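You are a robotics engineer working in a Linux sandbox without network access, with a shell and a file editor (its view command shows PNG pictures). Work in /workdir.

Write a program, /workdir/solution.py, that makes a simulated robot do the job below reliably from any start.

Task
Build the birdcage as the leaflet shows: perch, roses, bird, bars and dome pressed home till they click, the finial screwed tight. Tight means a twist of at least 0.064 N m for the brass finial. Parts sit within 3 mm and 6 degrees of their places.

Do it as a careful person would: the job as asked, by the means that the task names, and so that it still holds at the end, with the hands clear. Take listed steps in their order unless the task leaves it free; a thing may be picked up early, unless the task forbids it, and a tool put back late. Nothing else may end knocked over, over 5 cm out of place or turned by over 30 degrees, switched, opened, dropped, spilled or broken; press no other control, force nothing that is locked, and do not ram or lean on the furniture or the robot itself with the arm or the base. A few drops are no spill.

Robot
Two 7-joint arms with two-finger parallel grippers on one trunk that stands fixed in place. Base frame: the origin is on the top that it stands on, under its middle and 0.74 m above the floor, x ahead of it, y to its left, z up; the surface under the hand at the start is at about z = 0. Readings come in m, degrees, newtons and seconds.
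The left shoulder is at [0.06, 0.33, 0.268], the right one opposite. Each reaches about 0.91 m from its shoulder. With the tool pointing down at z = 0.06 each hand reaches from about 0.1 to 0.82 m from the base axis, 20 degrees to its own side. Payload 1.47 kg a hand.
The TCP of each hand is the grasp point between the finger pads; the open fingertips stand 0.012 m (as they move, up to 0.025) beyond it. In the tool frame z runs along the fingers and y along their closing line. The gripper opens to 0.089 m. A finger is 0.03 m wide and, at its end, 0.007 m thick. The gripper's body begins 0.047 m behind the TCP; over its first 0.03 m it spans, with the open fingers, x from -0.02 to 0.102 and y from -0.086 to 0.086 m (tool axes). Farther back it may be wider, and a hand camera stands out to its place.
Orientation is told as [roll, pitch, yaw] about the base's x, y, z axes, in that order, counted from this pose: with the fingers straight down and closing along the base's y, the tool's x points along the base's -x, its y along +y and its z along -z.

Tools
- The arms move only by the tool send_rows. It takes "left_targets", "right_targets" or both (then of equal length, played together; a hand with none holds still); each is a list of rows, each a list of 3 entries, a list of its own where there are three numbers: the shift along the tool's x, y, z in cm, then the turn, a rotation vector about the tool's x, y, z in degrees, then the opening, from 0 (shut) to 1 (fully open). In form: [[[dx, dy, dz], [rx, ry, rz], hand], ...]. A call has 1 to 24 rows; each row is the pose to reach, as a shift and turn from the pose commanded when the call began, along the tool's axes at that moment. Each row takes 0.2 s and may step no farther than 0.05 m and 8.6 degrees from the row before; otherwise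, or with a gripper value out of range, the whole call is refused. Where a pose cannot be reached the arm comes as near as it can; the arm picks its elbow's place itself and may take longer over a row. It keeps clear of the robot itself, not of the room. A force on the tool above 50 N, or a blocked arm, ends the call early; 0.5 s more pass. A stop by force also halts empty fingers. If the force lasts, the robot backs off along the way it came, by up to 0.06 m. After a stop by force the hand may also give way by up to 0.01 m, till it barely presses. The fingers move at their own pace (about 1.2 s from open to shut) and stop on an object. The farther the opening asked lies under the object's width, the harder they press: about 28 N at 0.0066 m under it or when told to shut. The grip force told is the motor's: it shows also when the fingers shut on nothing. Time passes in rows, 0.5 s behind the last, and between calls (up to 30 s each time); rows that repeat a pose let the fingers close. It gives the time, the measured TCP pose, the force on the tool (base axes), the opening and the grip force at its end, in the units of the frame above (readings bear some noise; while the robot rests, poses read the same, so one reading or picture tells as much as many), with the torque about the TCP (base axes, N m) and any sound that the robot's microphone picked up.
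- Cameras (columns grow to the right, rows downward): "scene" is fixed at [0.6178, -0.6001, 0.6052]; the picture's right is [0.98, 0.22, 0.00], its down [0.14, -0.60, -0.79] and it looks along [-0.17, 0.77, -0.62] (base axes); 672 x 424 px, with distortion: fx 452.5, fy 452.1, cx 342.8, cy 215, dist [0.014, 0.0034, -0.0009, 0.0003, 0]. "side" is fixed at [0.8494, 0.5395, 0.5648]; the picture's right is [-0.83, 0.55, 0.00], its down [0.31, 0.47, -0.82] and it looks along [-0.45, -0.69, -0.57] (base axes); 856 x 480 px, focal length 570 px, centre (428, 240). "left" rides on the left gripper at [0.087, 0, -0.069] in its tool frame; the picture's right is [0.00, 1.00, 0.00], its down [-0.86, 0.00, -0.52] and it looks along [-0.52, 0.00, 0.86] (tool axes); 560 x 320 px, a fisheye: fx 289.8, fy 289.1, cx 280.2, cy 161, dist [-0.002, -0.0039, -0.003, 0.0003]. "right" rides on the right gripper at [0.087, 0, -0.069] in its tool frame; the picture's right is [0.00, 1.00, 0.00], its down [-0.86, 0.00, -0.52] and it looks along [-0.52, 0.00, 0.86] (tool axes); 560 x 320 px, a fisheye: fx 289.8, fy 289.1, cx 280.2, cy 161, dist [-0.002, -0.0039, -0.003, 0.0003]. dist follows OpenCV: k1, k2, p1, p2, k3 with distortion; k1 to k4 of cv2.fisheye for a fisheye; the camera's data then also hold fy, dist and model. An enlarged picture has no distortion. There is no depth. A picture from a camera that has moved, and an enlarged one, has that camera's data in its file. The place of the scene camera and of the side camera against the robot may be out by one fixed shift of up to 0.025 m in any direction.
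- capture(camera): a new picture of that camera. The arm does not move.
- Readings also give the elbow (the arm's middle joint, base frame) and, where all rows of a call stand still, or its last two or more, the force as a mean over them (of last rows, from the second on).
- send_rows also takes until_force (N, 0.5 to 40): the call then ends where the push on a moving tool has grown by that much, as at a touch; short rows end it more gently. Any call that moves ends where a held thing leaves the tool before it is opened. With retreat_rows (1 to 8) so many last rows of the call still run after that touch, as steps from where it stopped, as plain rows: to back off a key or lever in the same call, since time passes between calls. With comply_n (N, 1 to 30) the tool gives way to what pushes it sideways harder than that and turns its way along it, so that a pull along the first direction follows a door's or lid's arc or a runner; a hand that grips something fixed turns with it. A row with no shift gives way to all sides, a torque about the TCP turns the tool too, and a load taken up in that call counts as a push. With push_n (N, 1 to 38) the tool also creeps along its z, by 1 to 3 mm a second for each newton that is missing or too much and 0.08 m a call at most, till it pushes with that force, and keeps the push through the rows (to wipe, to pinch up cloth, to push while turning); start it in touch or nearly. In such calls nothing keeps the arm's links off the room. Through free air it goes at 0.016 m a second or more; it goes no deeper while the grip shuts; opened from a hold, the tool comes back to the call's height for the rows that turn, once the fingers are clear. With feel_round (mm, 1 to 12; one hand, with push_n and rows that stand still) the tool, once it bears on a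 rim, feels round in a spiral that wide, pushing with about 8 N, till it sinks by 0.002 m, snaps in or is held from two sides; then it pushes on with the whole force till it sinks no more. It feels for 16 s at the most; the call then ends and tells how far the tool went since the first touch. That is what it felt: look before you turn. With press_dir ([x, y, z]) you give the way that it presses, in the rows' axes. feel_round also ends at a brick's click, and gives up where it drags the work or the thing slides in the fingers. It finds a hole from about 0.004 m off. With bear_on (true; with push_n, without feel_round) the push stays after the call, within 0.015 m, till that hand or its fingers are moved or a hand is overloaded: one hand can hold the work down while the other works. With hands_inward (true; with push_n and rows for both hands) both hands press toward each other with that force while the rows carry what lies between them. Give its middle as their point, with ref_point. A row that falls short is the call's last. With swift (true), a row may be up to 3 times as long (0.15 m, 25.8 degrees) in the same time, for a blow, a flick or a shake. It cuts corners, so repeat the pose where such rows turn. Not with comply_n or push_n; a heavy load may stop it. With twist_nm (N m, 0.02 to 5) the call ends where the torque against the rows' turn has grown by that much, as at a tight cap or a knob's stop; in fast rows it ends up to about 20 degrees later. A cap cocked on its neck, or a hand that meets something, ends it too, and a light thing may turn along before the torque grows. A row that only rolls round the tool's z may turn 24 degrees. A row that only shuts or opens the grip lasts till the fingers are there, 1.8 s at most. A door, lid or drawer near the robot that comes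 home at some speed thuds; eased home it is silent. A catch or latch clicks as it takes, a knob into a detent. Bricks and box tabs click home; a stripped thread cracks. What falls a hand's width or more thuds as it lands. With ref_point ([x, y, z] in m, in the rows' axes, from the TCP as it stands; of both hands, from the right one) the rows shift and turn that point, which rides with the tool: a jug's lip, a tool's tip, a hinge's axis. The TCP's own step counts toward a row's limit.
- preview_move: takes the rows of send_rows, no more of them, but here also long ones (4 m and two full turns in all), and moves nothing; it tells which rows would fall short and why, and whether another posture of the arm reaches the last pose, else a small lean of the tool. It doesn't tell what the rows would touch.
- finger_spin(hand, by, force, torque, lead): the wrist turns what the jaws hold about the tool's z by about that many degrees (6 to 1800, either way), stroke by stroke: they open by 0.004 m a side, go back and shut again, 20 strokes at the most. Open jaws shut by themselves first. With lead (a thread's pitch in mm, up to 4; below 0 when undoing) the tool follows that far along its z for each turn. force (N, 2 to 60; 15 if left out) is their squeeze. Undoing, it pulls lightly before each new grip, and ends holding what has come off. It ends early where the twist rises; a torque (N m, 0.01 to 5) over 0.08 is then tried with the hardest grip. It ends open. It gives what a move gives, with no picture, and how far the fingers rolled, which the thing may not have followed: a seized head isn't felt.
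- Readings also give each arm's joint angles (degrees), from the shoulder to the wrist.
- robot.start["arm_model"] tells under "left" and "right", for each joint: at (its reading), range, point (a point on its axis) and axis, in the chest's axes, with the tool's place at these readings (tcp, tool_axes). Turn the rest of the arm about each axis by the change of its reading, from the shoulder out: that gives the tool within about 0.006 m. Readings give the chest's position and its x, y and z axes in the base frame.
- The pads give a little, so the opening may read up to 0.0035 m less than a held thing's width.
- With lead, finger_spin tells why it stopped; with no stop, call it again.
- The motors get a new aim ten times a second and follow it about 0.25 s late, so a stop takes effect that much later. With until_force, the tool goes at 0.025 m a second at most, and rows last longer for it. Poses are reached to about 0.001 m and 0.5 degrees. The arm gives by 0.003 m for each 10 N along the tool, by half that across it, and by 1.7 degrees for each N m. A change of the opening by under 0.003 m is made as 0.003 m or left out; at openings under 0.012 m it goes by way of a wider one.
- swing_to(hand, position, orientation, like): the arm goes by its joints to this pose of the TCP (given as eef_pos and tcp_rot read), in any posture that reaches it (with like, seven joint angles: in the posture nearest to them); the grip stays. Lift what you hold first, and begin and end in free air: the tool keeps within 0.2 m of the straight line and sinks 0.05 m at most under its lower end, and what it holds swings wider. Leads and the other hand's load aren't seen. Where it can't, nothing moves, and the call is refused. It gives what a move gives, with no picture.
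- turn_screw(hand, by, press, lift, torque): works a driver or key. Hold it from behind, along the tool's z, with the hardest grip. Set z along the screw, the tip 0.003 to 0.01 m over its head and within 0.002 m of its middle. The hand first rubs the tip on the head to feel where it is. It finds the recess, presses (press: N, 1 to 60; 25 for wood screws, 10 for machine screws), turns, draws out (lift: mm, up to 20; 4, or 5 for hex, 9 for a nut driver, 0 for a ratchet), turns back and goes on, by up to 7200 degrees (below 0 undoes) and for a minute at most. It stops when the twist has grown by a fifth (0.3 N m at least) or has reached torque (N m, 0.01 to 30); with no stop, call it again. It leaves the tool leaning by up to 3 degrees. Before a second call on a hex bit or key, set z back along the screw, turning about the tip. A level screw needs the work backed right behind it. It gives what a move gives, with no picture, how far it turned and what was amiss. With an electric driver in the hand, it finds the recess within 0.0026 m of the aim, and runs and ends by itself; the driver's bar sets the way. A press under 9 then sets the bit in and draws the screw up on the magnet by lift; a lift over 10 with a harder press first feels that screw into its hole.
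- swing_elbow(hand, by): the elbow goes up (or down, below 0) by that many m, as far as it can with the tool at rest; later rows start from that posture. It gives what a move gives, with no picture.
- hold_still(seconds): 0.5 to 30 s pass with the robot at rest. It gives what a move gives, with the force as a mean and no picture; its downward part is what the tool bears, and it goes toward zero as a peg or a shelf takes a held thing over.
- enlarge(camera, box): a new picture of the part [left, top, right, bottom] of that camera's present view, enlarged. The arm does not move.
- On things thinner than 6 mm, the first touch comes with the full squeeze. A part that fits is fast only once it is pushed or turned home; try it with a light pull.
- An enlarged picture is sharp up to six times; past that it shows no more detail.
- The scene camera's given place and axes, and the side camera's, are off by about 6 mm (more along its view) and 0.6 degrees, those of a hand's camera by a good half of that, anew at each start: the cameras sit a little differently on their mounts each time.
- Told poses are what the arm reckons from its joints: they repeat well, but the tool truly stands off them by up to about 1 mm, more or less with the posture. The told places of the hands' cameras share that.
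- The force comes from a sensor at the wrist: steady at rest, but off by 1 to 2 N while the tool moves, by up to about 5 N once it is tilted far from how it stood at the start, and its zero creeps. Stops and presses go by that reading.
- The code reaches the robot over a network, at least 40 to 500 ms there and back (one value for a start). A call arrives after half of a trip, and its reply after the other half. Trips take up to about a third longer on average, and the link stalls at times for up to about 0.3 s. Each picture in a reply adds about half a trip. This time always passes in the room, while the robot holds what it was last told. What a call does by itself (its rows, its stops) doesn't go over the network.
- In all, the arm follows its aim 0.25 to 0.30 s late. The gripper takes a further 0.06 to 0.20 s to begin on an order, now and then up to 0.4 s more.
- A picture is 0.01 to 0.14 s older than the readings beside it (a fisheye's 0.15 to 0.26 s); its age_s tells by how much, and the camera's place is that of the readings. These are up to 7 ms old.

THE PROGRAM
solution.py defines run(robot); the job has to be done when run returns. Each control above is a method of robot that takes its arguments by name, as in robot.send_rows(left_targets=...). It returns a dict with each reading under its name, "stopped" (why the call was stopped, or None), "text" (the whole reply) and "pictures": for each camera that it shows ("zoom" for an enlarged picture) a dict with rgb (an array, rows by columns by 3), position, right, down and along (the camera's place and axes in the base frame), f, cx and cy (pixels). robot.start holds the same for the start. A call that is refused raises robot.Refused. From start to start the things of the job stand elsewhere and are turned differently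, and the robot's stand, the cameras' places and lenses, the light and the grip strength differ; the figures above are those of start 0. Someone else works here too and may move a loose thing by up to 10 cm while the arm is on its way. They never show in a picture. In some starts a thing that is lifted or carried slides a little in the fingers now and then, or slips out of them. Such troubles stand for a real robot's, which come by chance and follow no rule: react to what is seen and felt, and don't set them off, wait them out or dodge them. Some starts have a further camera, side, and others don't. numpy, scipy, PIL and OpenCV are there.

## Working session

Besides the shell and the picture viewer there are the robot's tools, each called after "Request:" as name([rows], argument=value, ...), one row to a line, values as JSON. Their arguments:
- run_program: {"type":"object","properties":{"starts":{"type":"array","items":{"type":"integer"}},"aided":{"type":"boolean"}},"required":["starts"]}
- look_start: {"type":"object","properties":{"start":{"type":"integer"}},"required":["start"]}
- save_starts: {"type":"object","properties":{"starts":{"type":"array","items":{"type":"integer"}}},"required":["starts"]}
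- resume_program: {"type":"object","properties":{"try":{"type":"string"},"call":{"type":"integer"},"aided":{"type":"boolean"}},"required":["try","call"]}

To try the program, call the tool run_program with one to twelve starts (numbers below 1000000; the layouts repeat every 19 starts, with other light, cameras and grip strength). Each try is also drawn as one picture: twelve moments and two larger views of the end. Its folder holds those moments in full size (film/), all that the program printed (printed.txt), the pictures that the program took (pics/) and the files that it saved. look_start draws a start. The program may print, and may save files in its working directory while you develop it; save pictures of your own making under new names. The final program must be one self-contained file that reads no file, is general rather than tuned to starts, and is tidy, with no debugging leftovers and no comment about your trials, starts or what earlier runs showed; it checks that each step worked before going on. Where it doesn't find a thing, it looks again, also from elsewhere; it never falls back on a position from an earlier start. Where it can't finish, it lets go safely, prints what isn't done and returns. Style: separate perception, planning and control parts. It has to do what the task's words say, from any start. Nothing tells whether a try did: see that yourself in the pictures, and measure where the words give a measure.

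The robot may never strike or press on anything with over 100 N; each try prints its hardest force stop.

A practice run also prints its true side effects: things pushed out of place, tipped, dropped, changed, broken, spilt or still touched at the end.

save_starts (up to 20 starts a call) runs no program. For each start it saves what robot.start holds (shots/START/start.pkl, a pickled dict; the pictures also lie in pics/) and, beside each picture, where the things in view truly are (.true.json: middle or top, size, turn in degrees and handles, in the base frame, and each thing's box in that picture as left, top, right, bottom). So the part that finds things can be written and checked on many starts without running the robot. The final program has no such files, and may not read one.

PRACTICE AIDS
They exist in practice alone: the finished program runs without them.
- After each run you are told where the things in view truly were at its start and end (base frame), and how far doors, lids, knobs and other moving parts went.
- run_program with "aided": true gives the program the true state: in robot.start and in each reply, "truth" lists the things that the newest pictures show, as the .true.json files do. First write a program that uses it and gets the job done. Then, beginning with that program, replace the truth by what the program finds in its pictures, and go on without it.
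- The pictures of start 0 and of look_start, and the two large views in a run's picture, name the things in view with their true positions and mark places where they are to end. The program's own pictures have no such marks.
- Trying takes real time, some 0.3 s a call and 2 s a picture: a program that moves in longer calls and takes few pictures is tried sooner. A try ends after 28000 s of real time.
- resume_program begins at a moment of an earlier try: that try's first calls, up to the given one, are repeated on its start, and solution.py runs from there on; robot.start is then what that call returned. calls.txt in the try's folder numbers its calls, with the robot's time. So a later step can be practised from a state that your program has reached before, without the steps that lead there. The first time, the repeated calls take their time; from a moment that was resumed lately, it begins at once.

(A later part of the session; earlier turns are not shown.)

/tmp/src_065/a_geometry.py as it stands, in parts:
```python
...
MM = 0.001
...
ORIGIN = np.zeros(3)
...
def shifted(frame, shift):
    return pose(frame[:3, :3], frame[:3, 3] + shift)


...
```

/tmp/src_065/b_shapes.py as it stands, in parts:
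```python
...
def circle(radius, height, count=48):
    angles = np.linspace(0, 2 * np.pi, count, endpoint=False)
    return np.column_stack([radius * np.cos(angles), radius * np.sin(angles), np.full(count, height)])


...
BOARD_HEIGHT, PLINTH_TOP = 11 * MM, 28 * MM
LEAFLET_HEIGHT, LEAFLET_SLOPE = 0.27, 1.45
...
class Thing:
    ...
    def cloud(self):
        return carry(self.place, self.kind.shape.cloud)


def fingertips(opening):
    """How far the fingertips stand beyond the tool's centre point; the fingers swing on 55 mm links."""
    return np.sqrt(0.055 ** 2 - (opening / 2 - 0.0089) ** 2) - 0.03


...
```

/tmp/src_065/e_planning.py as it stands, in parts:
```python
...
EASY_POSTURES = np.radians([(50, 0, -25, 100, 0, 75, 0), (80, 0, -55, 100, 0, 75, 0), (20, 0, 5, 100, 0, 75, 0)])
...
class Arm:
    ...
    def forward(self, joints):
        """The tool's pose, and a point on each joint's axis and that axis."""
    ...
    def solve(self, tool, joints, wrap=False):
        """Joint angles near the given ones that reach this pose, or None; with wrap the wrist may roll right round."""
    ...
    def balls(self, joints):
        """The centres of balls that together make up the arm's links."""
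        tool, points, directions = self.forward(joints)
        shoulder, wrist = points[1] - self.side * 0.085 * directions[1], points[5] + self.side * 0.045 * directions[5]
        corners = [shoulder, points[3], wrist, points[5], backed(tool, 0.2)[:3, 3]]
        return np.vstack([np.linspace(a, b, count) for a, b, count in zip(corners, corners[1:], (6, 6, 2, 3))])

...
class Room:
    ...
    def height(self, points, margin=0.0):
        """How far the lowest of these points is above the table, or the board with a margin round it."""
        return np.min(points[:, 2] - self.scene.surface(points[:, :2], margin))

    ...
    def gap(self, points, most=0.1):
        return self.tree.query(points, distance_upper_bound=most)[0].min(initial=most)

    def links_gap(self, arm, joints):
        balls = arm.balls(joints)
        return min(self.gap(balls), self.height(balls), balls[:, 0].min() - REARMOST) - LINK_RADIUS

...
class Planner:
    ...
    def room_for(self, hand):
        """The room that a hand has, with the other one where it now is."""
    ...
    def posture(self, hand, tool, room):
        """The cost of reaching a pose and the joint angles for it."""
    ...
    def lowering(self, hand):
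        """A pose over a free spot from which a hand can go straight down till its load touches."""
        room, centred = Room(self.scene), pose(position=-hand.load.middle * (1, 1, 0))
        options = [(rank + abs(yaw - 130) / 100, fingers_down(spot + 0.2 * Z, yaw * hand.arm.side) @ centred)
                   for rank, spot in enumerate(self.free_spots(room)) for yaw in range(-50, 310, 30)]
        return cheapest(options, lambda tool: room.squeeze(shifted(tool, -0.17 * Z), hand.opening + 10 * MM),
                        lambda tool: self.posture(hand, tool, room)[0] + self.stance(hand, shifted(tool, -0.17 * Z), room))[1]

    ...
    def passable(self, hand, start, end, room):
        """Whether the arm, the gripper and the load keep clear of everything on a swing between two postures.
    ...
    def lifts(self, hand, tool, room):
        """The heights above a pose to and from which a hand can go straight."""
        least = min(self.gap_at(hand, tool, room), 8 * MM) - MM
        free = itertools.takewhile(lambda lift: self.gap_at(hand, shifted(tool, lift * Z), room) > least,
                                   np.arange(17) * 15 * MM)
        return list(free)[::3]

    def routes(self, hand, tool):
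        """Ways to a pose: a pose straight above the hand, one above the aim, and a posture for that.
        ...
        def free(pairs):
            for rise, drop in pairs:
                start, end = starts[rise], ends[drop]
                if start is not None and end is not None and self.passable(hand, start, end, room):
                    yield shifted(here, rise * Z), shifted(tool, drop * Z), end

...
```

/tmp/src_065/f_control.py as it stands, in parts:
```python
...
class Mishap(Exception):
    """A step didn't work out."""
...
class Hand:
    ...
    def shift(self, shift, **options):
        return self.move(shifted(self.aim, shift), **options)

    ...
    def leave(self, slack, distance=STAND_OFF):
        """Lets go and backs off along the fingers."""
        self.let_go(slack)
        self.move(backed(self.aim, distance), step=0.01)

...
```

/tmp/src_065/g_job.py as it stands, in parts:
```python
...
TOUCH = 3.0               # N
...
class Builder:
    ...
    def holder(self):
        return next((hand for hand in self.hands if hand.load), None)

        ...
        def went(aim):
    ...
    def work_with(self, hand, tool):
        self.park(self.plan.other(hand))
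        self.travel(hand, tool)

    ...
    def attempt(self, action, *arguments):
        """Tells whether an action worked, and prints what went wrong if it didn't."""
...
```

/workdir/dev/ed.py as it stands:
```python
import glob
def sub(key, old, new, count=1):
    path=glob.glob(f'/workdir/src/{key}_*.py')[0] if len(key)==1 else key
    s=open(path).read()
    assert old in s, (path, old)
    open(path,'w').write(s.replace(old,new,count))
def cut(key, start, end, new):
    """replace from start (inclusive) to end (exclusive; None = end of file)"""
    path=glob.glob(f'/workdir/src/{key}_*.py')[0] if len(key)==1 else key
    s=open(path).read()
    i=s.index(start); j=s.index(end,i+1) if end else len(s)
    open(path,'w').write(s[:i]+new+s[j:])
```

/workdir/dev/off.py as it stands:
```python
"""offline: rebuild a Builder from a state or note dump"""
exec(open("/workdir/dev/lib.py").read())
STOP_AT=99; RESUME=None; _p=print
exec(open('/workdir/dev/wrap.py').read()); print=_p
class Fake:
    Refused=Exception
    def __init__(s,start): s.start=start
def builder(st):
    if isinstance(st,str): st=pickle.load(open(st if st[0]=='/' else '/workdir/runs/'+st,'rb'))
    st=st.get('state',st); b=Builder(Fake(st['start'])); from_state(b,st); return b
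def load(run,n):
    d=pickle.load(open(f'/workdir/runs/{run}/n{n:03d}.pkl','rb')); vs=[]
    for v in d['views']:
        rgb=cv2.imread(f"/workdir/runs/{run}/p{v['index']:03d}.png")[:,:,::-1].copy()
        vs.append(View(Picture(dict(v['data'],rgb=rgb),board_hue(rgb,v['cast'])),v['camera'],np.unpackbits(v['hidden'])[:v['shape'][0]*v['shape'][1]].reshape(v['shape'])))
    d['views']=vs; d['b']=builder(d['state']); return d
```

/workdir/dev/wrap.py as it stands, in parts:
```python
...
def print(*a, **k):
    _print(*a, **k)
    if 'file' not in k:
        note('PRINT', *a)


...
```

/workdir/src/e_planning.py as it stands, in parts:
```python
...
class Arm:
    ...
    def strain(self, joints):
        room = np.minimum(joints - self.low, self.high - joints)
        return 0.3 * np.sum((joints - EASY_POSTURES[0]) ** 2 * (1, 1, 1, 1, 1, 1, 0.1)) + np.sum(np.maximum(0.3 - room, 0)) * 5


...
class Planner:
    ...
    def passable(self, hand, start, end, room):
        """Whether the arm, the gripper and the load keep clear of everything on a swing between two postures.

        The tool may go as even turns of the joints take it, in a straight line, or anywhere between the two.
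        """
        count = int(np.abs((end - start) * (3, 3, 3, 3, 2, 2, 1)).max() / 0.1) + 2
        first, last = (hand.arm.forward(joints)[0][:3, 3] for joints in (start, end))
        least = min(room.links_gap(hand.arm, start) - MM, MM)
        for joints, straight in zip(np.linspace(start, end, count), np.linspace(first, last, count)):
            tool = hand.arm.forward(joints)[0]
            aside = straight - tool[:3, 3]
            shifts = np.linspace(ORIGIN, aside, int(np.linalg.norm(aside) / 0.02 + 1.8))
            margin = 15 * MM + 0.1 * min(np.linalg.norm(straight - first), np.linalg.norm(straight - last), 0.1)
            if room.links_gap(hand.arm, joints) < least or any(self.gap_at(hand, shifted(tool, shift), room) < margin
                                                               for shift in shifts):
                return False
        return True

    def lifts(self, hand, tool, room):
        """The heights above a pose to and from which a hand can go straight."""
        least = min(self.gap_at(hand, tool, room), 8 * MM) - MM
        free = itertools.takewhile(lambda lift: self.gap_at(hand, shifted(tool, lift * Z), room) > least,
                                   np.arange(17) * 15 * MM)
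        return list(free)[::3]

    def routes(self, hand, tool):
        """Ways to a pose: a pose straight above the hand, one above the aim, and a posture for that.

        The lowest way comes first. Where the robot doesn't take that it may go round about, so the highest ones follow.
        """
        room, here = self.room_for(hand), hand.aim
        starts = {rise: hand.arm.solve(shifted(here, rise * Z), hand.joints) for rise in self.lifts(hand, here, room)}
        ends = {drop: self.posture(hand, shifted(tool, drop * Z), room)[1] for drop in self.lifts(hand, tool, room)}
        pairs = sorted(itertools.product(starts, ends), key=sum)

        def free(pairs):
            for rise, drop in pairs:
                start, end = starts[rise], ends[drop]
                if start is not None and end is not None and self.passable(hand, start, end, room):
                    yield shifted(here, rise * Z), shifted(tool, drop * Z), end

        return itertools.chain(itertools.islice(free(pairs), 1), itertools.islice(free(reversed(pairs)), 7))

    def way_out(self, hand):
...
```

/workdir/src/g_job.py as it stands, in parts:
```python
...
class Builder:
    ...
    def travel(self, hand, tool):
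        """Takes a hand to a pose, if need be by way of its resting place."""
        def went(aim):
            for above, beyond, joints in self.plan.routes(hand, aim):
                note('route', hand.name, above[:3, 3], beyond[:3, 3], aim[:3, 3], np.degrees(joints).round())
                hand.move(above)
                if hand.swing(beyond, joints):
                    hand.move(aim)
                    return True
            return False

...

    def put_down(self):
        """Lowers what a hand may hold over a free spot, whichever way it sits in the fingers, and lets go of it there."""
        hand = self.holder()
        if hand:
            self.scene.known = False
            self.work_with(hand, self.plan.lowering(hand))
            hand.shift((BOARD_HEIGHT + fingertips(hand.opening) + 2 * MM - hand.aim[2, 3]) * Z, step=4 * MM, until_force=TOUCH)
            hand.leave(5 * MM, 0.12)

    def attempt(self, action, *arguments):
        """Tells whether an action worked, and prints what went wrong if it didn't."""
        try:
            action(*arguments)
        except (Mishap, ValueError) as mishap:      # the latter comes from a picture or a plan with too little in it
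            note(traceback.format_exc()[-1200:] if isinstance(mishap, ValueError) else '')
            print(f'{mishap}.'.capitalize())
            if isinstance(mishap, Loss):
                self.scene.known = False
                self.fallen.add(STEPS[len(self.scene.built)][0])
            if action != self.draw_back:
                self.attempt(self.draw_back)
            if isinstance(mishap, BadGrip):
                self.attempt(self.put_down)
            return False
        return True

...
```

View /tmp/b.png

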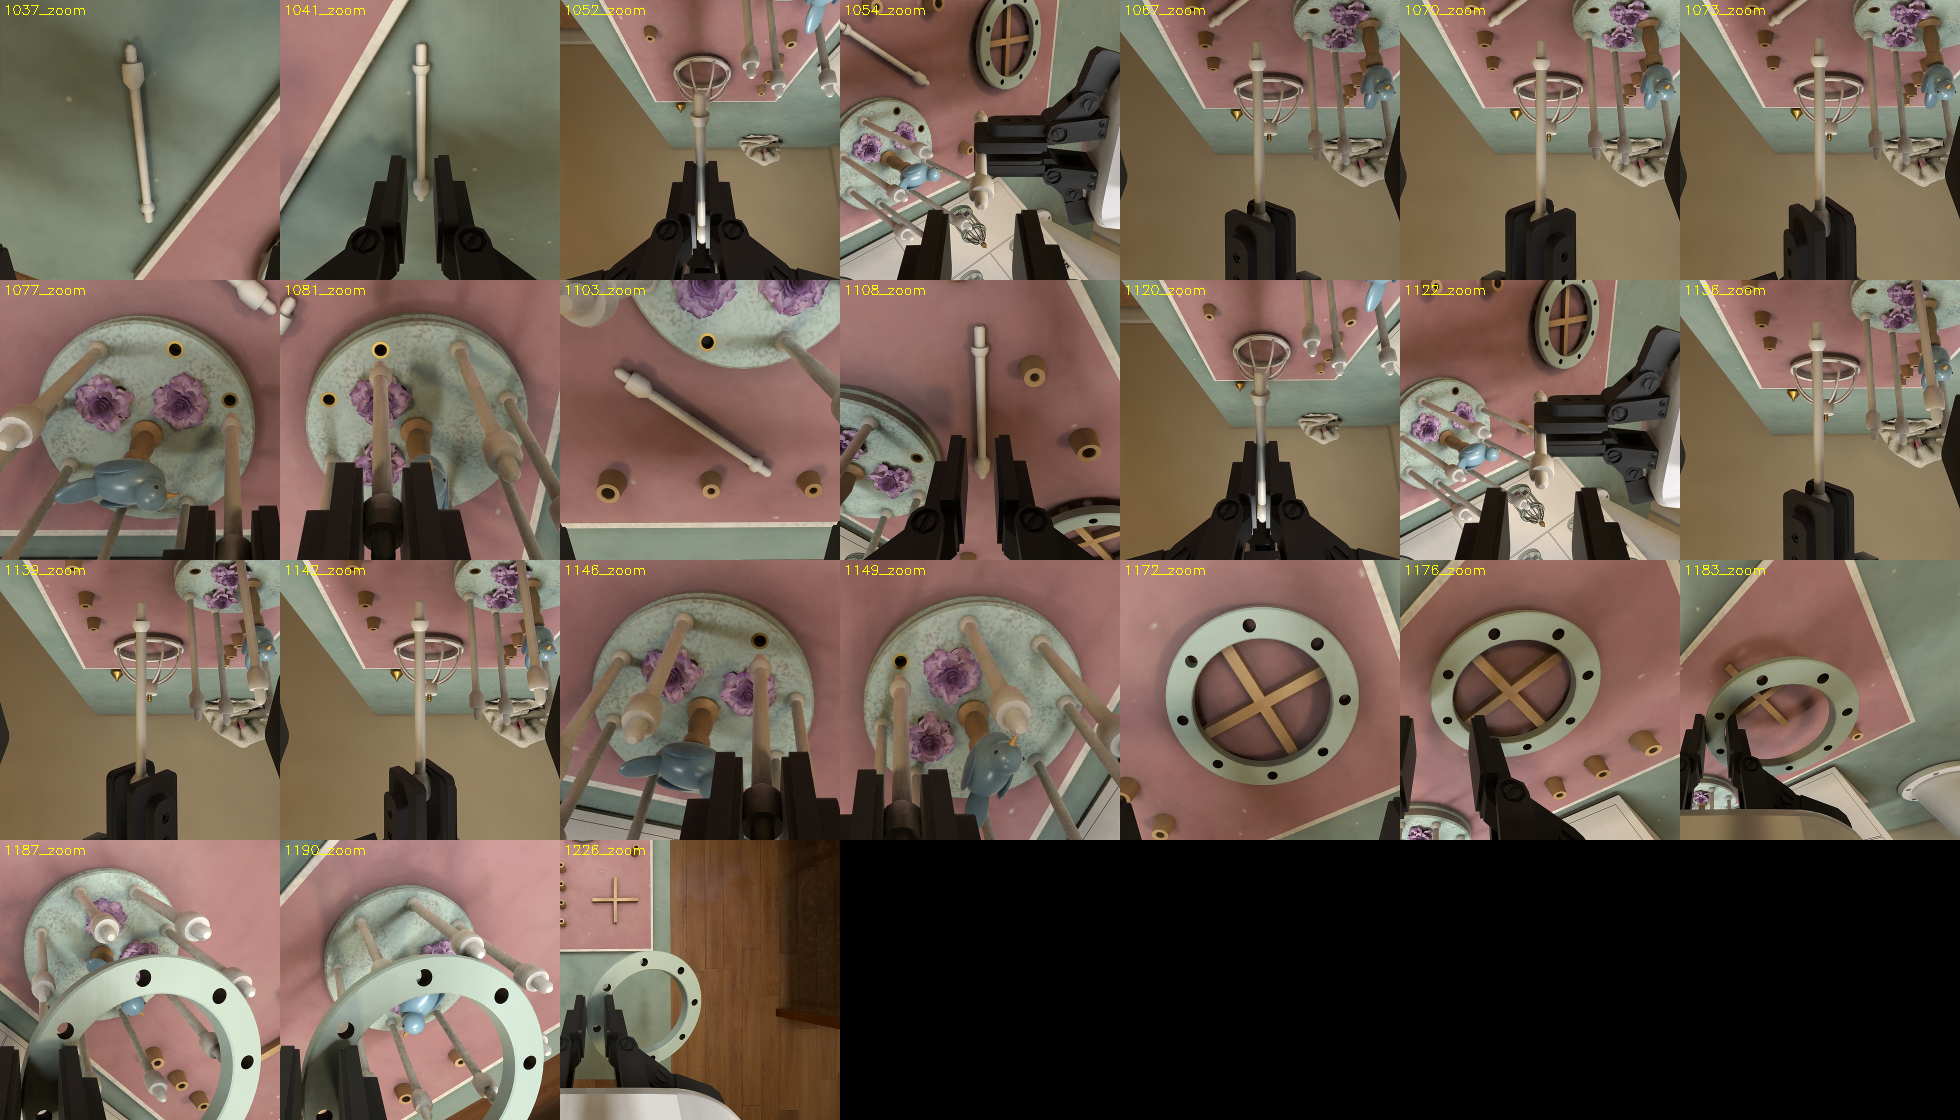

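```bash
cd /workdir; python3 - <<'E'
import glob,os
z=sorted(int(os.path.basename(f).split('_')[0]) for f in glob.glob('runs/065_start193/pics/*_zoom.png'))
calls=[l.split() for l in open('runs/065_start193/calls.txt') if l[0].isdigit()]
en=[c for c in calls if c[3]=='enlarge']
print(len(z),len(en))
m=dict(zip(z,en))
for n in (1077,1081,1103,1146,1149,1172,1176,1183): print(n,m[n])
for a,b in ((1081,1103),(1149,1176)):
    i,j=int(m[a][0]),int(m[b][0]); print(' ; '.join(f'{c[0]} {c[1]} {c[3]}' for c in calls if i<=int(c[0])<=j))
E
head -3 runs/065_start193/calls.txt; for n in 1146 1149 1172 1176; do cat runs/065_start193/pics/${n}_zoom.json; echo; done
```

```text
228 228
1077 ['1016', '1519.6', 's', 'enlarge']
1081 ['1019', '1523.6', 's', 'enlarge']
1103 ['1041', '1553.1', 's', 'enlarge']
1146 ['1083', '1620.3', 's', 'enlarge']
1149 ['1086', '1624.2', 's', 'enlarge']
1172 ['1109', '1654.1', 's', 'enlarge']
1176 ['1113', '1661.0', 's', 'enlarge']
1183 ['1120', '1670.7', 's', 'enlarge']
1019 1523.6 enlarge ; 1020 1525.7 send_rows ; 1021 1528.3 send_rows ; 1022 1529.4 send_rows ; 1023 1530.4 send_rows ; 1024 1531.4 send_rows ; 1025 1532.5 send_rows ; 1026 1533.5 send_rows ; 1027 1534.5 send_rows ; 1028 1535.6 send_rows ; 1029 1536.6 send_rows ; 1030 1537.6 send_rows ; 1031 1538.6 send_rows ; 1032 1539.7 send_rows ; 1033 1540.7 send_rows ; 1034 1542.3 send_rows ; 1035 1543.9 send_rows ; 1036 1545.5 send_rows ; 1037 1547.4 send_rows ; 1038 1549.2 swing_to ; 1039 1551.9 swing_to ; 1040 1553.0 hold_still ; 1041 1553.1 enlarge
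1086 1624.2 enlarge ; 1087 1626.4 send_rows ; 1088 1629.0 send_rows ; 1089 1630.0 send_rows ; 1090 1631.1 send_rows ; 1091 1632.1 send_rows ; 1092 1633.1 send_rows ; 1093 1634.1 send_rows ; 1094 1635.2 send_rows ; 1095 1636.2 send_rows ; 1096 1637.2 send_rows ; 1097 1638.3 send_rows ; 1098 1639.3 send_rows ; 1099 1640.3 send_rows ; 1100 1641.4 send_rows ; 1101 1642.4 send_rows ; 1102 1644.0 send_rows ; 1103 1645.1 send_rows ; 1104 1646.7 send_rows ; 1105 1647.9 send_rows ; 1106 1650.4 swing_to ; 1107 1652.9 swing_to ; 1108 1654.0 hold_still ; 1109 1654.1 enlarge ; 1110 1657.0 send_rows ; 1111 1659.8 swing_to ; 1112 1660.9 hold_still ; 1113 1661.0 enlarge
1 2.7 s swing_to
2 5.5 s swing_to
3 6.6 s hold_still
{"position": [0.5084, 0.0052, 0.2426], "right": [0.2724, -0.9622, -0.005], "down": [-0.8271, -0.2367, 0.5097], "along": [-0.4916, -0.1346, -0.8603], "f": 897.5, "cx": 392.4, "cy": 311.9, "age_s": 0.225}
{"position": [0.4496, -0.0997, 0.2425], "right": [-0.9626, -0.271, 0.0021], "down": [-0.2319, 0.8276, 0.5111], "along": [-0.1403, 0.4915, -0.8595], "f": 866.8, "cx": 113.3, "cy": 349.3, "age_s": 0.235}
{"position": [0.5175, -0.1302, 0.2084], "right": [0.8662, -0.4997, -0.0031], "down": [-0.4268, -0.7432, 0.5154], "along": [-0.2597, -0.4451, -0.857], "f": 638.4, "cx": 288.3, "cy": 363.6, "age_s": 0.181}
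{"position": [0.573, -0.2291, 0.1587], "right": [-0.6976, -0.7165, -0.0012], "down": [-0.6131, 0.5961, 0.5184], "along": [-0.3706, 0.3625, -0.8552], "f": 437.4, "cx": 89.3, "cy": 264.4, "age_s": 0.159}
```

```bash
cd /workdir; python3 - <<'E'
import json,cv2,numpy as np
ims=[]
for n in (1149,1176,1183,1187,1190):
    j=json.load(open(f'runs/065_start193/pics/{n}_zoom.json')); im=cv2.imread(f'runs/065_start193/pics/{n}_zoom.png')
    R=np.array([j['right'],j['down'],j['along']]); a=np.linspace(0,2*np.pi,120)
    for c,col in (((.38,0),(0,255,0)),((.4,.003),(0,0,255))):
        P=np.c_[c[0]+.06*np.cos(a),c[1]+.06*np.sin(a),.025+0*a]; q=(P-j['position'])@R.T
        for u in q[:,:2]/q[:,2:]*j['f']+(j['cx'],j['cy']): cv2.circle(im,tuple(int(x) for x in u),2,col,-1)
    cv2.putText(im,str(n),(5,20),0,.7,(0,255,255),2)
    ims.append(cv2.resize(im,(640,640)))
cv2.imwrite('/tmp/b.png',np.vstack([np.hstack(ims[:3]),np.hstack(ims[3:]+[ims[0]*0])]))
E
sed -n 1113,1130p runs/065_start193/calls.txt | tr '\n' ';'
```

```text
1113 1661.0 s enlarge;1114 1662.0 s send_rows;1115 1664.8 s send_rows;1116 1666.5 s send_rows;1117 1667.9 s send_rows;1118 1669.6 s send_rows;1119 1670.7 s hold_still;1120 1670.7 s enlarge;1121 1673.1 s swing_to;1122 1674.9 s send_rows;1123 1676.0 s hold_still;1124 1676.1 s enlarge;1125 1679.0 s swing_to;1126 1680.1 s hold_still;1127 1680.2 s enlarge;1128 1684.0 s send_rows;1129 1685.6 s swing_to;1130 1687.5 s swing_to;
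```

View /tmp/b.png

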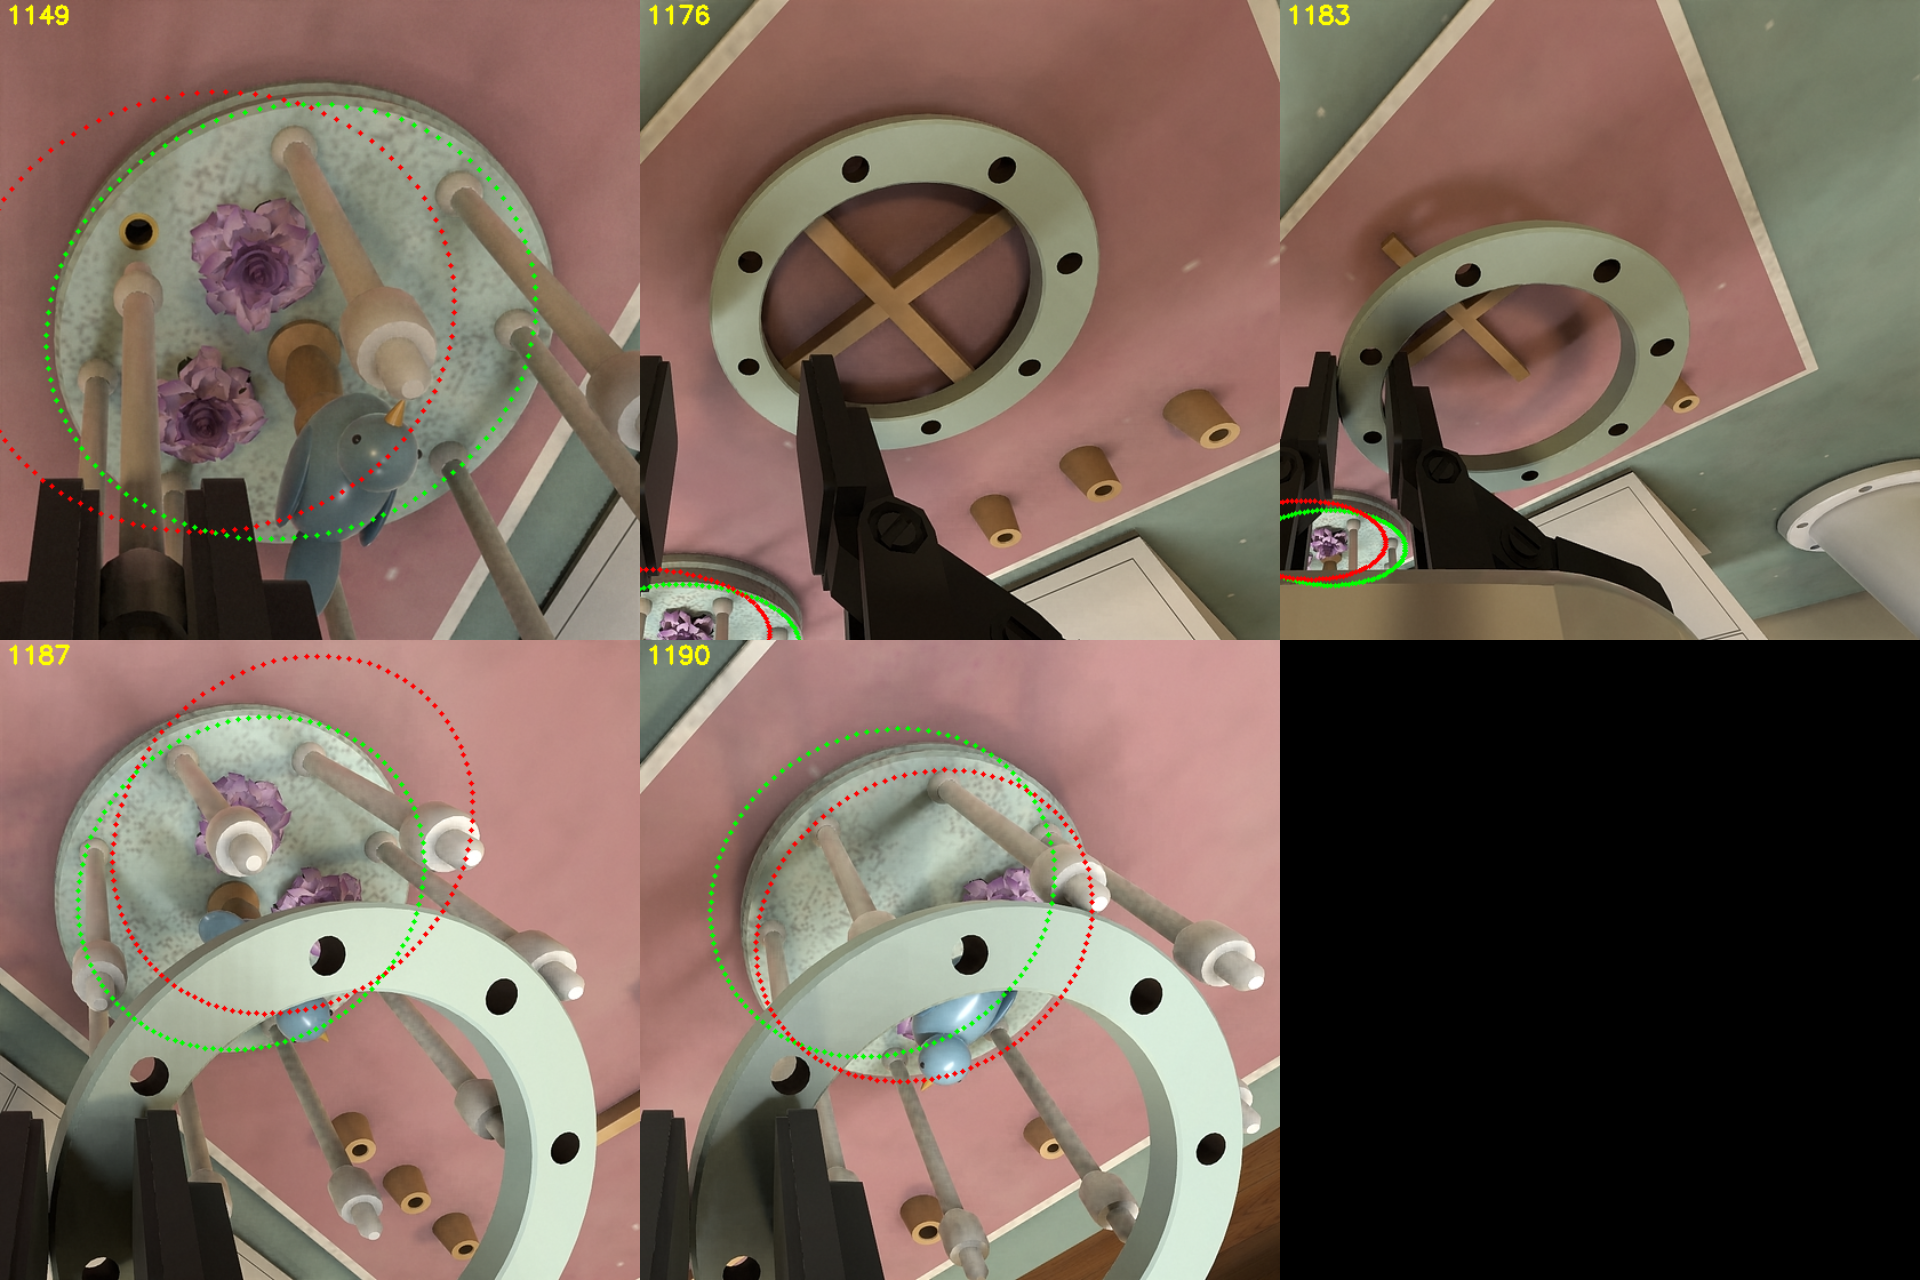

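```bash
cd /workdir; python3 - <<'E'
import json,cv2,numpy as np
P='runs/065_start193/pics/'
def K(n):
    j=json.load(open(P+f'{n}_zoom.json')); return np.array([[j['f'],0,j['cx']],[0,j['f'],j['cy']],[0,0,1]]),j
def warp(n,m):
    # enlarged pictures share the camera's axes, so only the intrinsics differ
    im=cv2.imread(P+f'{n}_zoom.png'); return cv2.warpPerspective(im,K(m)[0]@np.linalg.inv(K(n)[0]),im.shape[1::-1])
ims=[warp(n,1183) for n in (1183,1187,1190,1226)]
for n in (1176,1183,1187,1190,1226): print(n,K(n)[1])
cv2.imwrite('/tmp/b.png',np.hstack([cv2.resize(i,(600,600)) for i in (ims[0],cv2.addWeighted(ims[0],.5,ims[1],.5,0),cv2.addWeighted(ims[0],.5,ims[2],.5,0))]))
E
grep -n -B1 -A8 "^ring\b\|^ring =" src/*.py | head -40; grep -h -E "gauge ring" runs/05[0-5]*/log.txt | cut -c1-110 | head -20
```

```text
1176 {'position': [0.573, -0.2291, 0.1587], 'right': [-0.6976, -0.7165, -0.0012], 'down': [-0.6131, 0.5961, 0.5184], 'along': [-0.3706, 0.3625, -0.8552], 'f': 437.4, 'cx': 89.3, 'cy': 264.4, 'age_s': 0.159}
1183 {'position': [0.5737, -0.2294, 0.1565], 'right': [-0.7043, -0.7097, 0.0134], 'down': [-0.6015, 0.6068, 0.5197], 'along': [-0.377, 0.3579, -0.8542], 'f': 294.4, 'cx': 74.8, 'cy': 276.9, 'age_s': 0.174}
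1187 {'position': [0.4004, 0.099, 0.2566], 'right': [0.7068, -0.7073, 0.0113], 'down': [-0.6107, -0.6021, 0.5143], 'along': [-0.3569, -0.3704, -0.8575], 'f': 605.5, 'cx': 85.6, 'cy': 349.0, 'age_s': 0.173}
1190 {'position': [0.2796, 0.0249, 0.2562], 'right': [0.7045, 0.7096, 0.0131], 'down': [0.6029, -0.6081, 0.5164], 'along': [0.3745, -0.3559, -0.8562], 'f': 606.1, 'cx': 86.6, 'cy': 347.9, 'age_s': 0.173}
1226 {'position': [0.4287, -0.3993, 0.3665], 'right': [1.0, 0.002, -0.0096], 'down': [0.002, -1.0, 0.0032], 'along': [-0.0096, -0.0032, -1.0], 'f': 287.4, 'cx': 72.8, 'cy': 279.4, 'age_s': 0.187}
src/b_shapes.py-125-plinth = Kind('plinth', PLINTH, 'mint', 1, 0, ((Z, 0),))
src/b_shapes.py:126:ring = Kind('ring', RING, 'mint', 1, 45, ((Z, 0), (Z, 8)), 10 * MM, force=8)
src/b_shapes.py-127-dome = Kind('dome', DOME, 'white', 1, 45, ((Z, 0), ((0.78, 0, -0.63), 0)), 7 * MM, 3.2 * MM)
src/b_shapes.py-128-bird = Kind('bird', BIRD, 'blue', 1, 360,
src/b_shapes.py-129-            (*(((-0.07, side * 0.94, tilt), 0) for tilt in (-0.35, 0.35) for side in (-1, 1)), (Z, 5)), 9 * MM)
src/b_shapes.py-130-rose = Kind('rose', ROSE, 'mauve green', 2, 0,
src/b_shapes.py-131-            ((Z, 0), ((0.65, 0, 0.76), 0), (Z, 5), ((0.53, 0, -0.85), 0), (-Z, 0)), 9 * MM, 3.5 * MM, 14)
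src/b_shapes.py-132-finial = Kind('finial', FINIAL, 'brass', 1, 0, ((Z, 0), ((0.79, 0, -0.61), 0), (X, 0)), 9 * MM)
src/b_shapes.py-133-perch = Kind('perch', PERCH, 'wood', 1, 0, (((1, 0, -0.055), 0),), 10 * MM)
src/b_shapes.py-134-bar = Kind('bar', BAR, 'white', 8, 0, ((X, 0),), 10 * MM)
 748 1219.6   114 gauge ring 0.75044733 [ 0.6825  0.614   0.7235 -0.1618 -0.2464  0.3261] [0. 0. 0. 0. 0. 0.] 
 874 1564.7   140 gauge ring 0.7254504 [ 0.0316  0.5776 -0.0704 -0.4966 -0.2935  0.7882] [0. 0. 0. 0. 0. 0.] [
 796 1283.9   109 gauge ring 0.85536885 [-0.0941  0.9128  0.5775  0.0193 -0.7743 -0.1296] [0. 0. 0. 0. 0. 0.] 
 788 1310.5   128 gauge ring 0.7470377 [ 0.496   0.6668  0.577  -0.1898 -0.2798  0.3102] [0. 0. 0. 0. 0. 0.] [
 818 1401.7   123 gauge ring 0.73556244 [ 0.4463  0.6568  0.5722 -0.3919 -0.3526  0.4048] [0. 0. 0. 0. 0. 0.] 
 746 1223.6    89 gauge ring 0.7114241 [ 1.51  0.4  -0.3   0.71 -0.33 -1.21] [0. 0. 0. 0. 0. 0.] [058]
 900 1544.2   194 gauge ring 0.7142019 [ 0.4991  0.45    0.7031 -0.2833 -0.3969 -0.3137] [0. 0. 0. 0. 0. 0.] [
 843 1290.4   129 gauge ring 0.9422359 [ 0.89 -1.27  0.48  0.5  -1.03  0.72] [0. 0. 0. 0. 0. 0.] [068]
 749 1228.3   113 gauge ring 0.92526215 [ 0.62 -1.02  0.57  0.17 -0.72 -0.2 ] [0. 0. 0. 0. 0. 0.] [058]
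 791 1227.1    99 gauge ring 0.6759226 [ 0.5392  0.9275  0.6054 -0.0158 -0.3736  0.2943] [0. 0. 0. 0. 0. 0.] [
 753 1394.2    89 gauge ring 0.7165906 [ 0.6275  0.7247  0.7097 -0.1421 -0.2585  0.1954] [0. 0. 0. 0. 0. 0.] [
 723 1332.3   119 gauge ring 0.7006868 [ 0.5775  0.4948  0.3066 -0.2243 -0.1887  0.0886] [0. 0. 0. 0. 0. 0.] [
```

View /tmp/b.png

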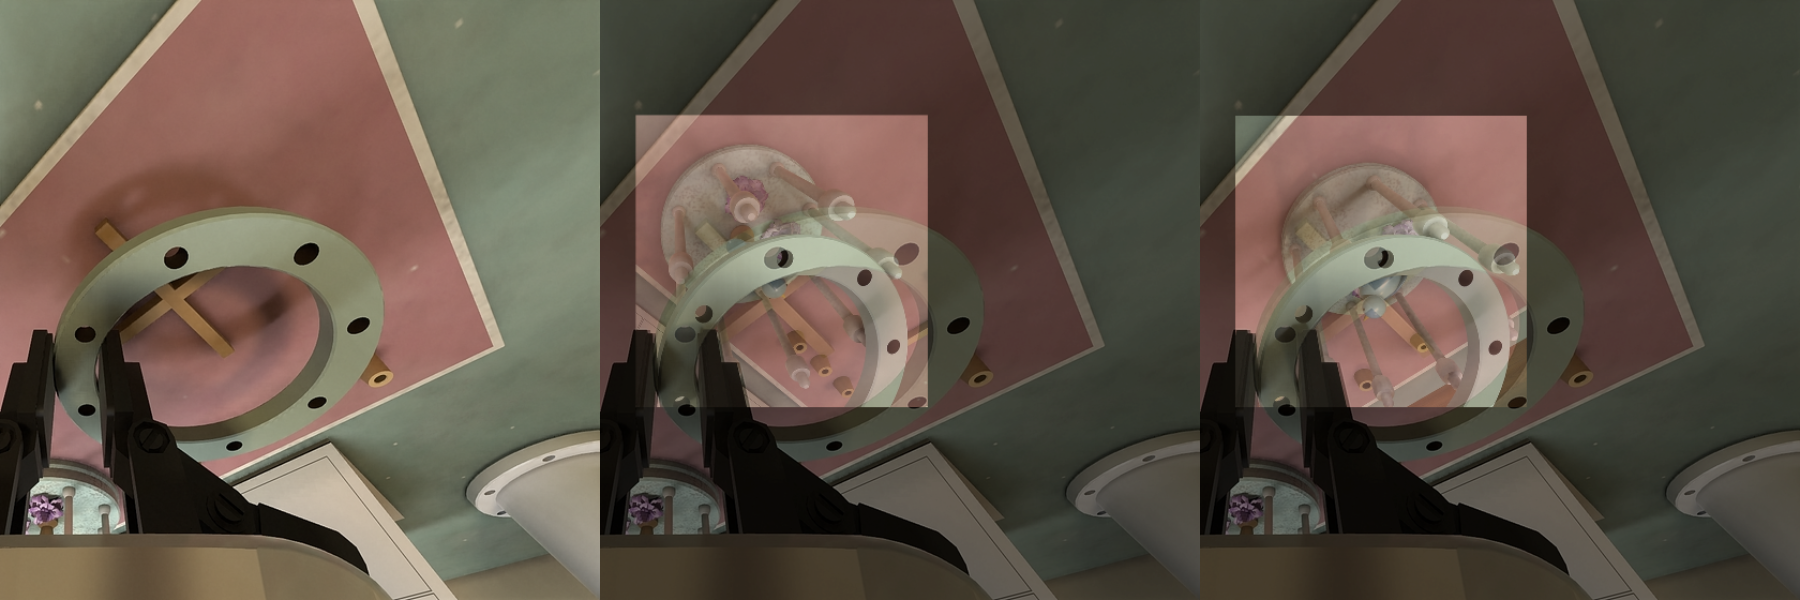

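```bash
cd /workdir; PYTHONPATH=dev python3 - <<'E'
from ed import *
sub('e',"""        return 0.3 * np.sum((joints - EASY_POSTURES[0]) ** 2 * (1, 1, 1, 1, 1, 1, 0.1)) + np.sum(np.maximum(0.3 - room, 0)) * 5
""","""        cost = 0.3 * np.sum((joints - EASY_POSTURES[0]) ** 2 * (1, 1, 1, 1, 1, 1, 0.1)) + np.sum(np.maximum(0.3 - room, 0)) * 5
        return cost + 40 * max(0.3 - abs(joints[5]), 0)      # a straight wrist spins round at small moves of the tool
""")
sub('e',"""        The tool may go as even turns of the joints take it, in a straight line, or anywhere between the two.
        \"\"\"
""","""        The tool may go as even turns of the joints take it, in a straight line, or anywhere between the two.
        The ring, which is held by one side, may come to hang lower.
        \"\"\"
        sags = (0, 0.035) if hand.load and hand.load.kind is ring else (0,)
""")
sub('e',"""            shifts = np.linspace(ORIGIN, aside, int(np.linalg.norm(aside) / 0.02 + 1.8))
""","""            shifts = [shift - sag * Z for shift in np.linspace(ORIGIN, aside, int(np.linalg.norm(aside) / 0.02 + 1.8))
                      for sag in sags]
""")
sub('e','''        """Ways to a pose: a pose straight above the hand, one above the aim, and a posture for that.
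''','''        """Ways to a pose: a pose straight above the hand, one above the aim, a posture for that, and the aim.
''')
sub('e',"""                    yield shifted(here, rise * Z), shifted(tool, drop * Z), end

        return itertools.chain(itertools.islice(free(pairs), 1), itertools.islice(free(reversed(pairs)), 7))
""",'''                    yield shifted(here, rise * Z), shifted(tool, drop * Z), end, tool

        return itertools.chain(itertools.islice(free(pairs), 1), itertools.islice(free(reversed(pairs)), 7))

    def detours(self, hand):
        """Ways, told as the routes are, to postures from which a twisted arm can go on to its resting place."""
        room, rest = self.room_for(hand), self.rest(hand)
        above = shifted(hand.aim, self.lifts(hand, hand.aim, room)[-1] * Z)
        start, end = hand.arm.solve(above, hand.joints), self.posture(hand, rest, room)[1]
        if start is None:
            above, start = hand.aim, hand.joints
        if end is not None:
            stops = [start + (end - start) * shares for shares in itertools.product((0, 0.5, 1), repeat=7)]
            stops.sort(key=lambda stop: np.linalg.norm((hand.arm.forward(stop)[0] - (above + rest) / 2)[:3, 2:] * (0.1, 1)))
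            for stop in stops[:200]:
                if self.passable(hand, start, stop, room) and self.passable(hand, stop, end, room):
                    yield above, hand.arm.forward(stop)[0], stop, hand.arm.forward(stop)[0]
''')
sub('g','''        def went(aim):
            for above, beyond, joints in self.plan.routes(hand, aim):
''','''        def went(ways):
            for above, beyond, joints, aim in ways:
''')
sub('g','''            return False

        if tool is None:
            raise Mishap(f'the {hand.name} hand has no room')
        if not (went(tool) or went(self.plan.rest(hand)) and went(tool)):
''','''            return False

        def got_to(aim):
            return went(self.plan.routes(hand, aim))

        if tool is None:
            raise Mishap(f'the {hand.name} hand has no room')
        rest = self.plan.rest(hand)
        if not (got_to(tool) or (got_to(rest) or went(self.plan.detours(hand)) and got_to(rest)) and got_to(tool)):
''')
sub('g','''    def put_down(self):
        """Lowers what a hand may hold over a free spot, whichever way it sits in the fingers, and lets go of it there."""
        hand = self.holder()
        if hand:
            self.scene.known = False
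            self.work_with(hand, self.plan.lowering(hand))
            hand.shift((BOARD_HEIGHT + fingertips(hand.opening) + 2 * MM - hand.aim[2, 3]) * Z, step=4 * MM, until_force=TOUCH)
            hand.leave(5 * MM, 0.12)
''','''    def lower(self):
        """Lowers what a hand may hold till it touches, whichever way it sits in the fingers, and lets go of it."""
        hand = self.holder()
        if hand:
            hand.shift((BOARD_HEIGHT + fingertips(hand.opening) + 2 * MM - hand.aim[2, 3]) * Z, step=4 * MM, until_force=TOUCH)
            hand.leave(5 * MM, 0.12)

    def put_down(self):
        """Leaves what a hand may hold at a free spot."""
        hand = self.holder()
        if hand:
            self.scene.known = False
            self.work_with(hand, self.plan.lowering(hand))
            self.lower()
''')
sub('g','''        self.attempt(self.put_down)
        for hand in self.hands:
''','''        if not self.attempt(self.put_down):
            self.attempt(self.lower)
        for hand in self.hands:
''')
E
cat > /tmp/t2.py <<'E'
exec(open('/workdir/dev/off.py').read())
import time
b=builder('067_start203/state_0316.pkl'); p=b.plan; L,R=b.hands
t=time.time()
for a,be,j,aim in itertools.islice(p.detours(L),6): print(round(time.time()-t,1),a[:3,3],be[:3,3],be[:3,2],np.degrees(j).round())
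E
python3 /tmp/t2.py; grep -n "plan.routes\|self.routes" src/*.py
```

```text
src/g_job.py:52:            return went(self.plan.routes(hand, aim))
```

```bash
cd /workdir; cat > /tmp/t2.py <<'E'
exec(open('/workdir/dev/off.py').read())
import time
b=builder('067_start203/state_0316.pkl'); p=b.plan; L,R=b.hands; hand=L
room, rest = p.room_for(hand), p.rest(hand)
above = shifted(hand.aim, p.lifts(hand, hand.aim, room)[-1] * Z)
start, end = hand.arm.solve(above, hand.joints), p.posture(hand, rest, room)[1]
for j in np.linspace(start,end,7):
    B=L.arm.balls(j); print(np.degrees(j).round(),round(room.links_gap(L.arm,j),3),B[:,0].argmin(),B[B[:,0].argmin()].round(3),room.gap(B),room.height(B))
print(L.arm.points, L.arm.axes)
E
python3 /tmp/t2.py
```

```text
[ -59.  -14.   43.  114. -152.  -49.  145.] 0.043 5 [0.074 0.283 0.562] 0.09260285343328012 0.268
[ -43.  -17.   29.  116. -130.  -28.  111.] 0.021 5 [0.049 0.284 0.562] 0.07052479097967587 0.268
[ -27.  -19.   15.  118. -107.   -6.   78.] 0.001 5 [0.024 0.296 0.561] 0.05108342921459446 0.268
[-11. -22.   1. 119. -85.  15.  44.] -0.011 5 [0.002 0.317 0.56 ] 0.03906606283367744 0.268
[  5. -24. -13. 121. -63.  36.  11.] -0.008 5 [-0.012  0.347  0.556] 0.042318305722125776 0.268
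[ 21. -27. -27. 123. -41.  57. -23.] 0.01 5 [-0.016  0.384  0.551] 0.06031296904212617 0.268
[ 37. -29. -41. 125. -19.  79. -56.] 0.033 5 [-0.007  0.422  0.543] 0.08323999635527857 0.268
[[ 0.06    0.3302  0.268 ]
 [ 0.06    0.3302  0.268 ]
 [-0.0076  0.3832  0.5482]
 [ 0.039   0.3642  0.563 ]
 [ 0.3533  0.2223  0.4973]
 [ 0.3533  0.2223  0.4973]
 [ 0.422   0.1897  0.4003]] [[ 0.      0.     -1.    ]
 [ 0.6171  0.7869  0.    ]
 [ 0.2308 -0.1809 -0.956 ]
 [ 0.3968  0.9146 -0.0774]
 [-0.8285  0.3932  0.3986]
 [ 0.4287  0.9034 -0.0001]
 [ 0.0003 -0.      1.    ]]
```

```bash
cd /workdir; cat >> /tmp/t2.py <<'E'
for j in np.linspace(start,end,7):
    B=L.arm.balls(j); d,i=room.tree.query(B); k=d.argmin(); print(k,B[k].round(3),room.cloud[i[k]].round(3),d[k].round(3))
print(LEAFLET_HEIGHT,LEAFLET_SLOPE)
for j1 in (-90,-60,-30,0,30,60):
    j=start.copy(); j[0]=np.radians(j1); B=L.arm.balls(j); print(j1,B[0].round(3),room.tree.query(B[0])[0])
E
python3 /tmp/t2.py | tail -14; grep -n -B3 -A30 "def read_leaflet\|def find_leaflet" src/d_finding.py | head -70
```

```text
0 [0.133 0.287 0.268] [0.093 0.208 0.241] 0.093
0 [0.118 0.268 0.268] [0.089 0.208 0.247] 0.071
0 [0.099 0.255 0.268] [0.081 0.208 0.258] 0.051
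0 [0.077 0.247 0.268] [0.077 0.208 0.264] 0.039
0 [0.053 0.245 0.268] [0.073 0.208 0.27 ] 0.042
0 [0.03  0.251 0.268] [0.073 0.208 0.27 ] 0.06
0 [0.009 0.262 0.268] [0.073 0.208 0.27 ] 0.083
0.27 1.45
-90 [0.145 0.33  0.268] 0.13535615259665595
-60 [0.134 0.288 0.268] 0.093480296286643
-30 [0.102 0.257 0.268] 0.05393669884664188
0 [0.06  0.245 0.268] 0.03939778087846181
30 [0.017 0.257 0.268] 0.07367206792573287
60 [-0.014  0.288  0.268] 0.11760131720847909
```

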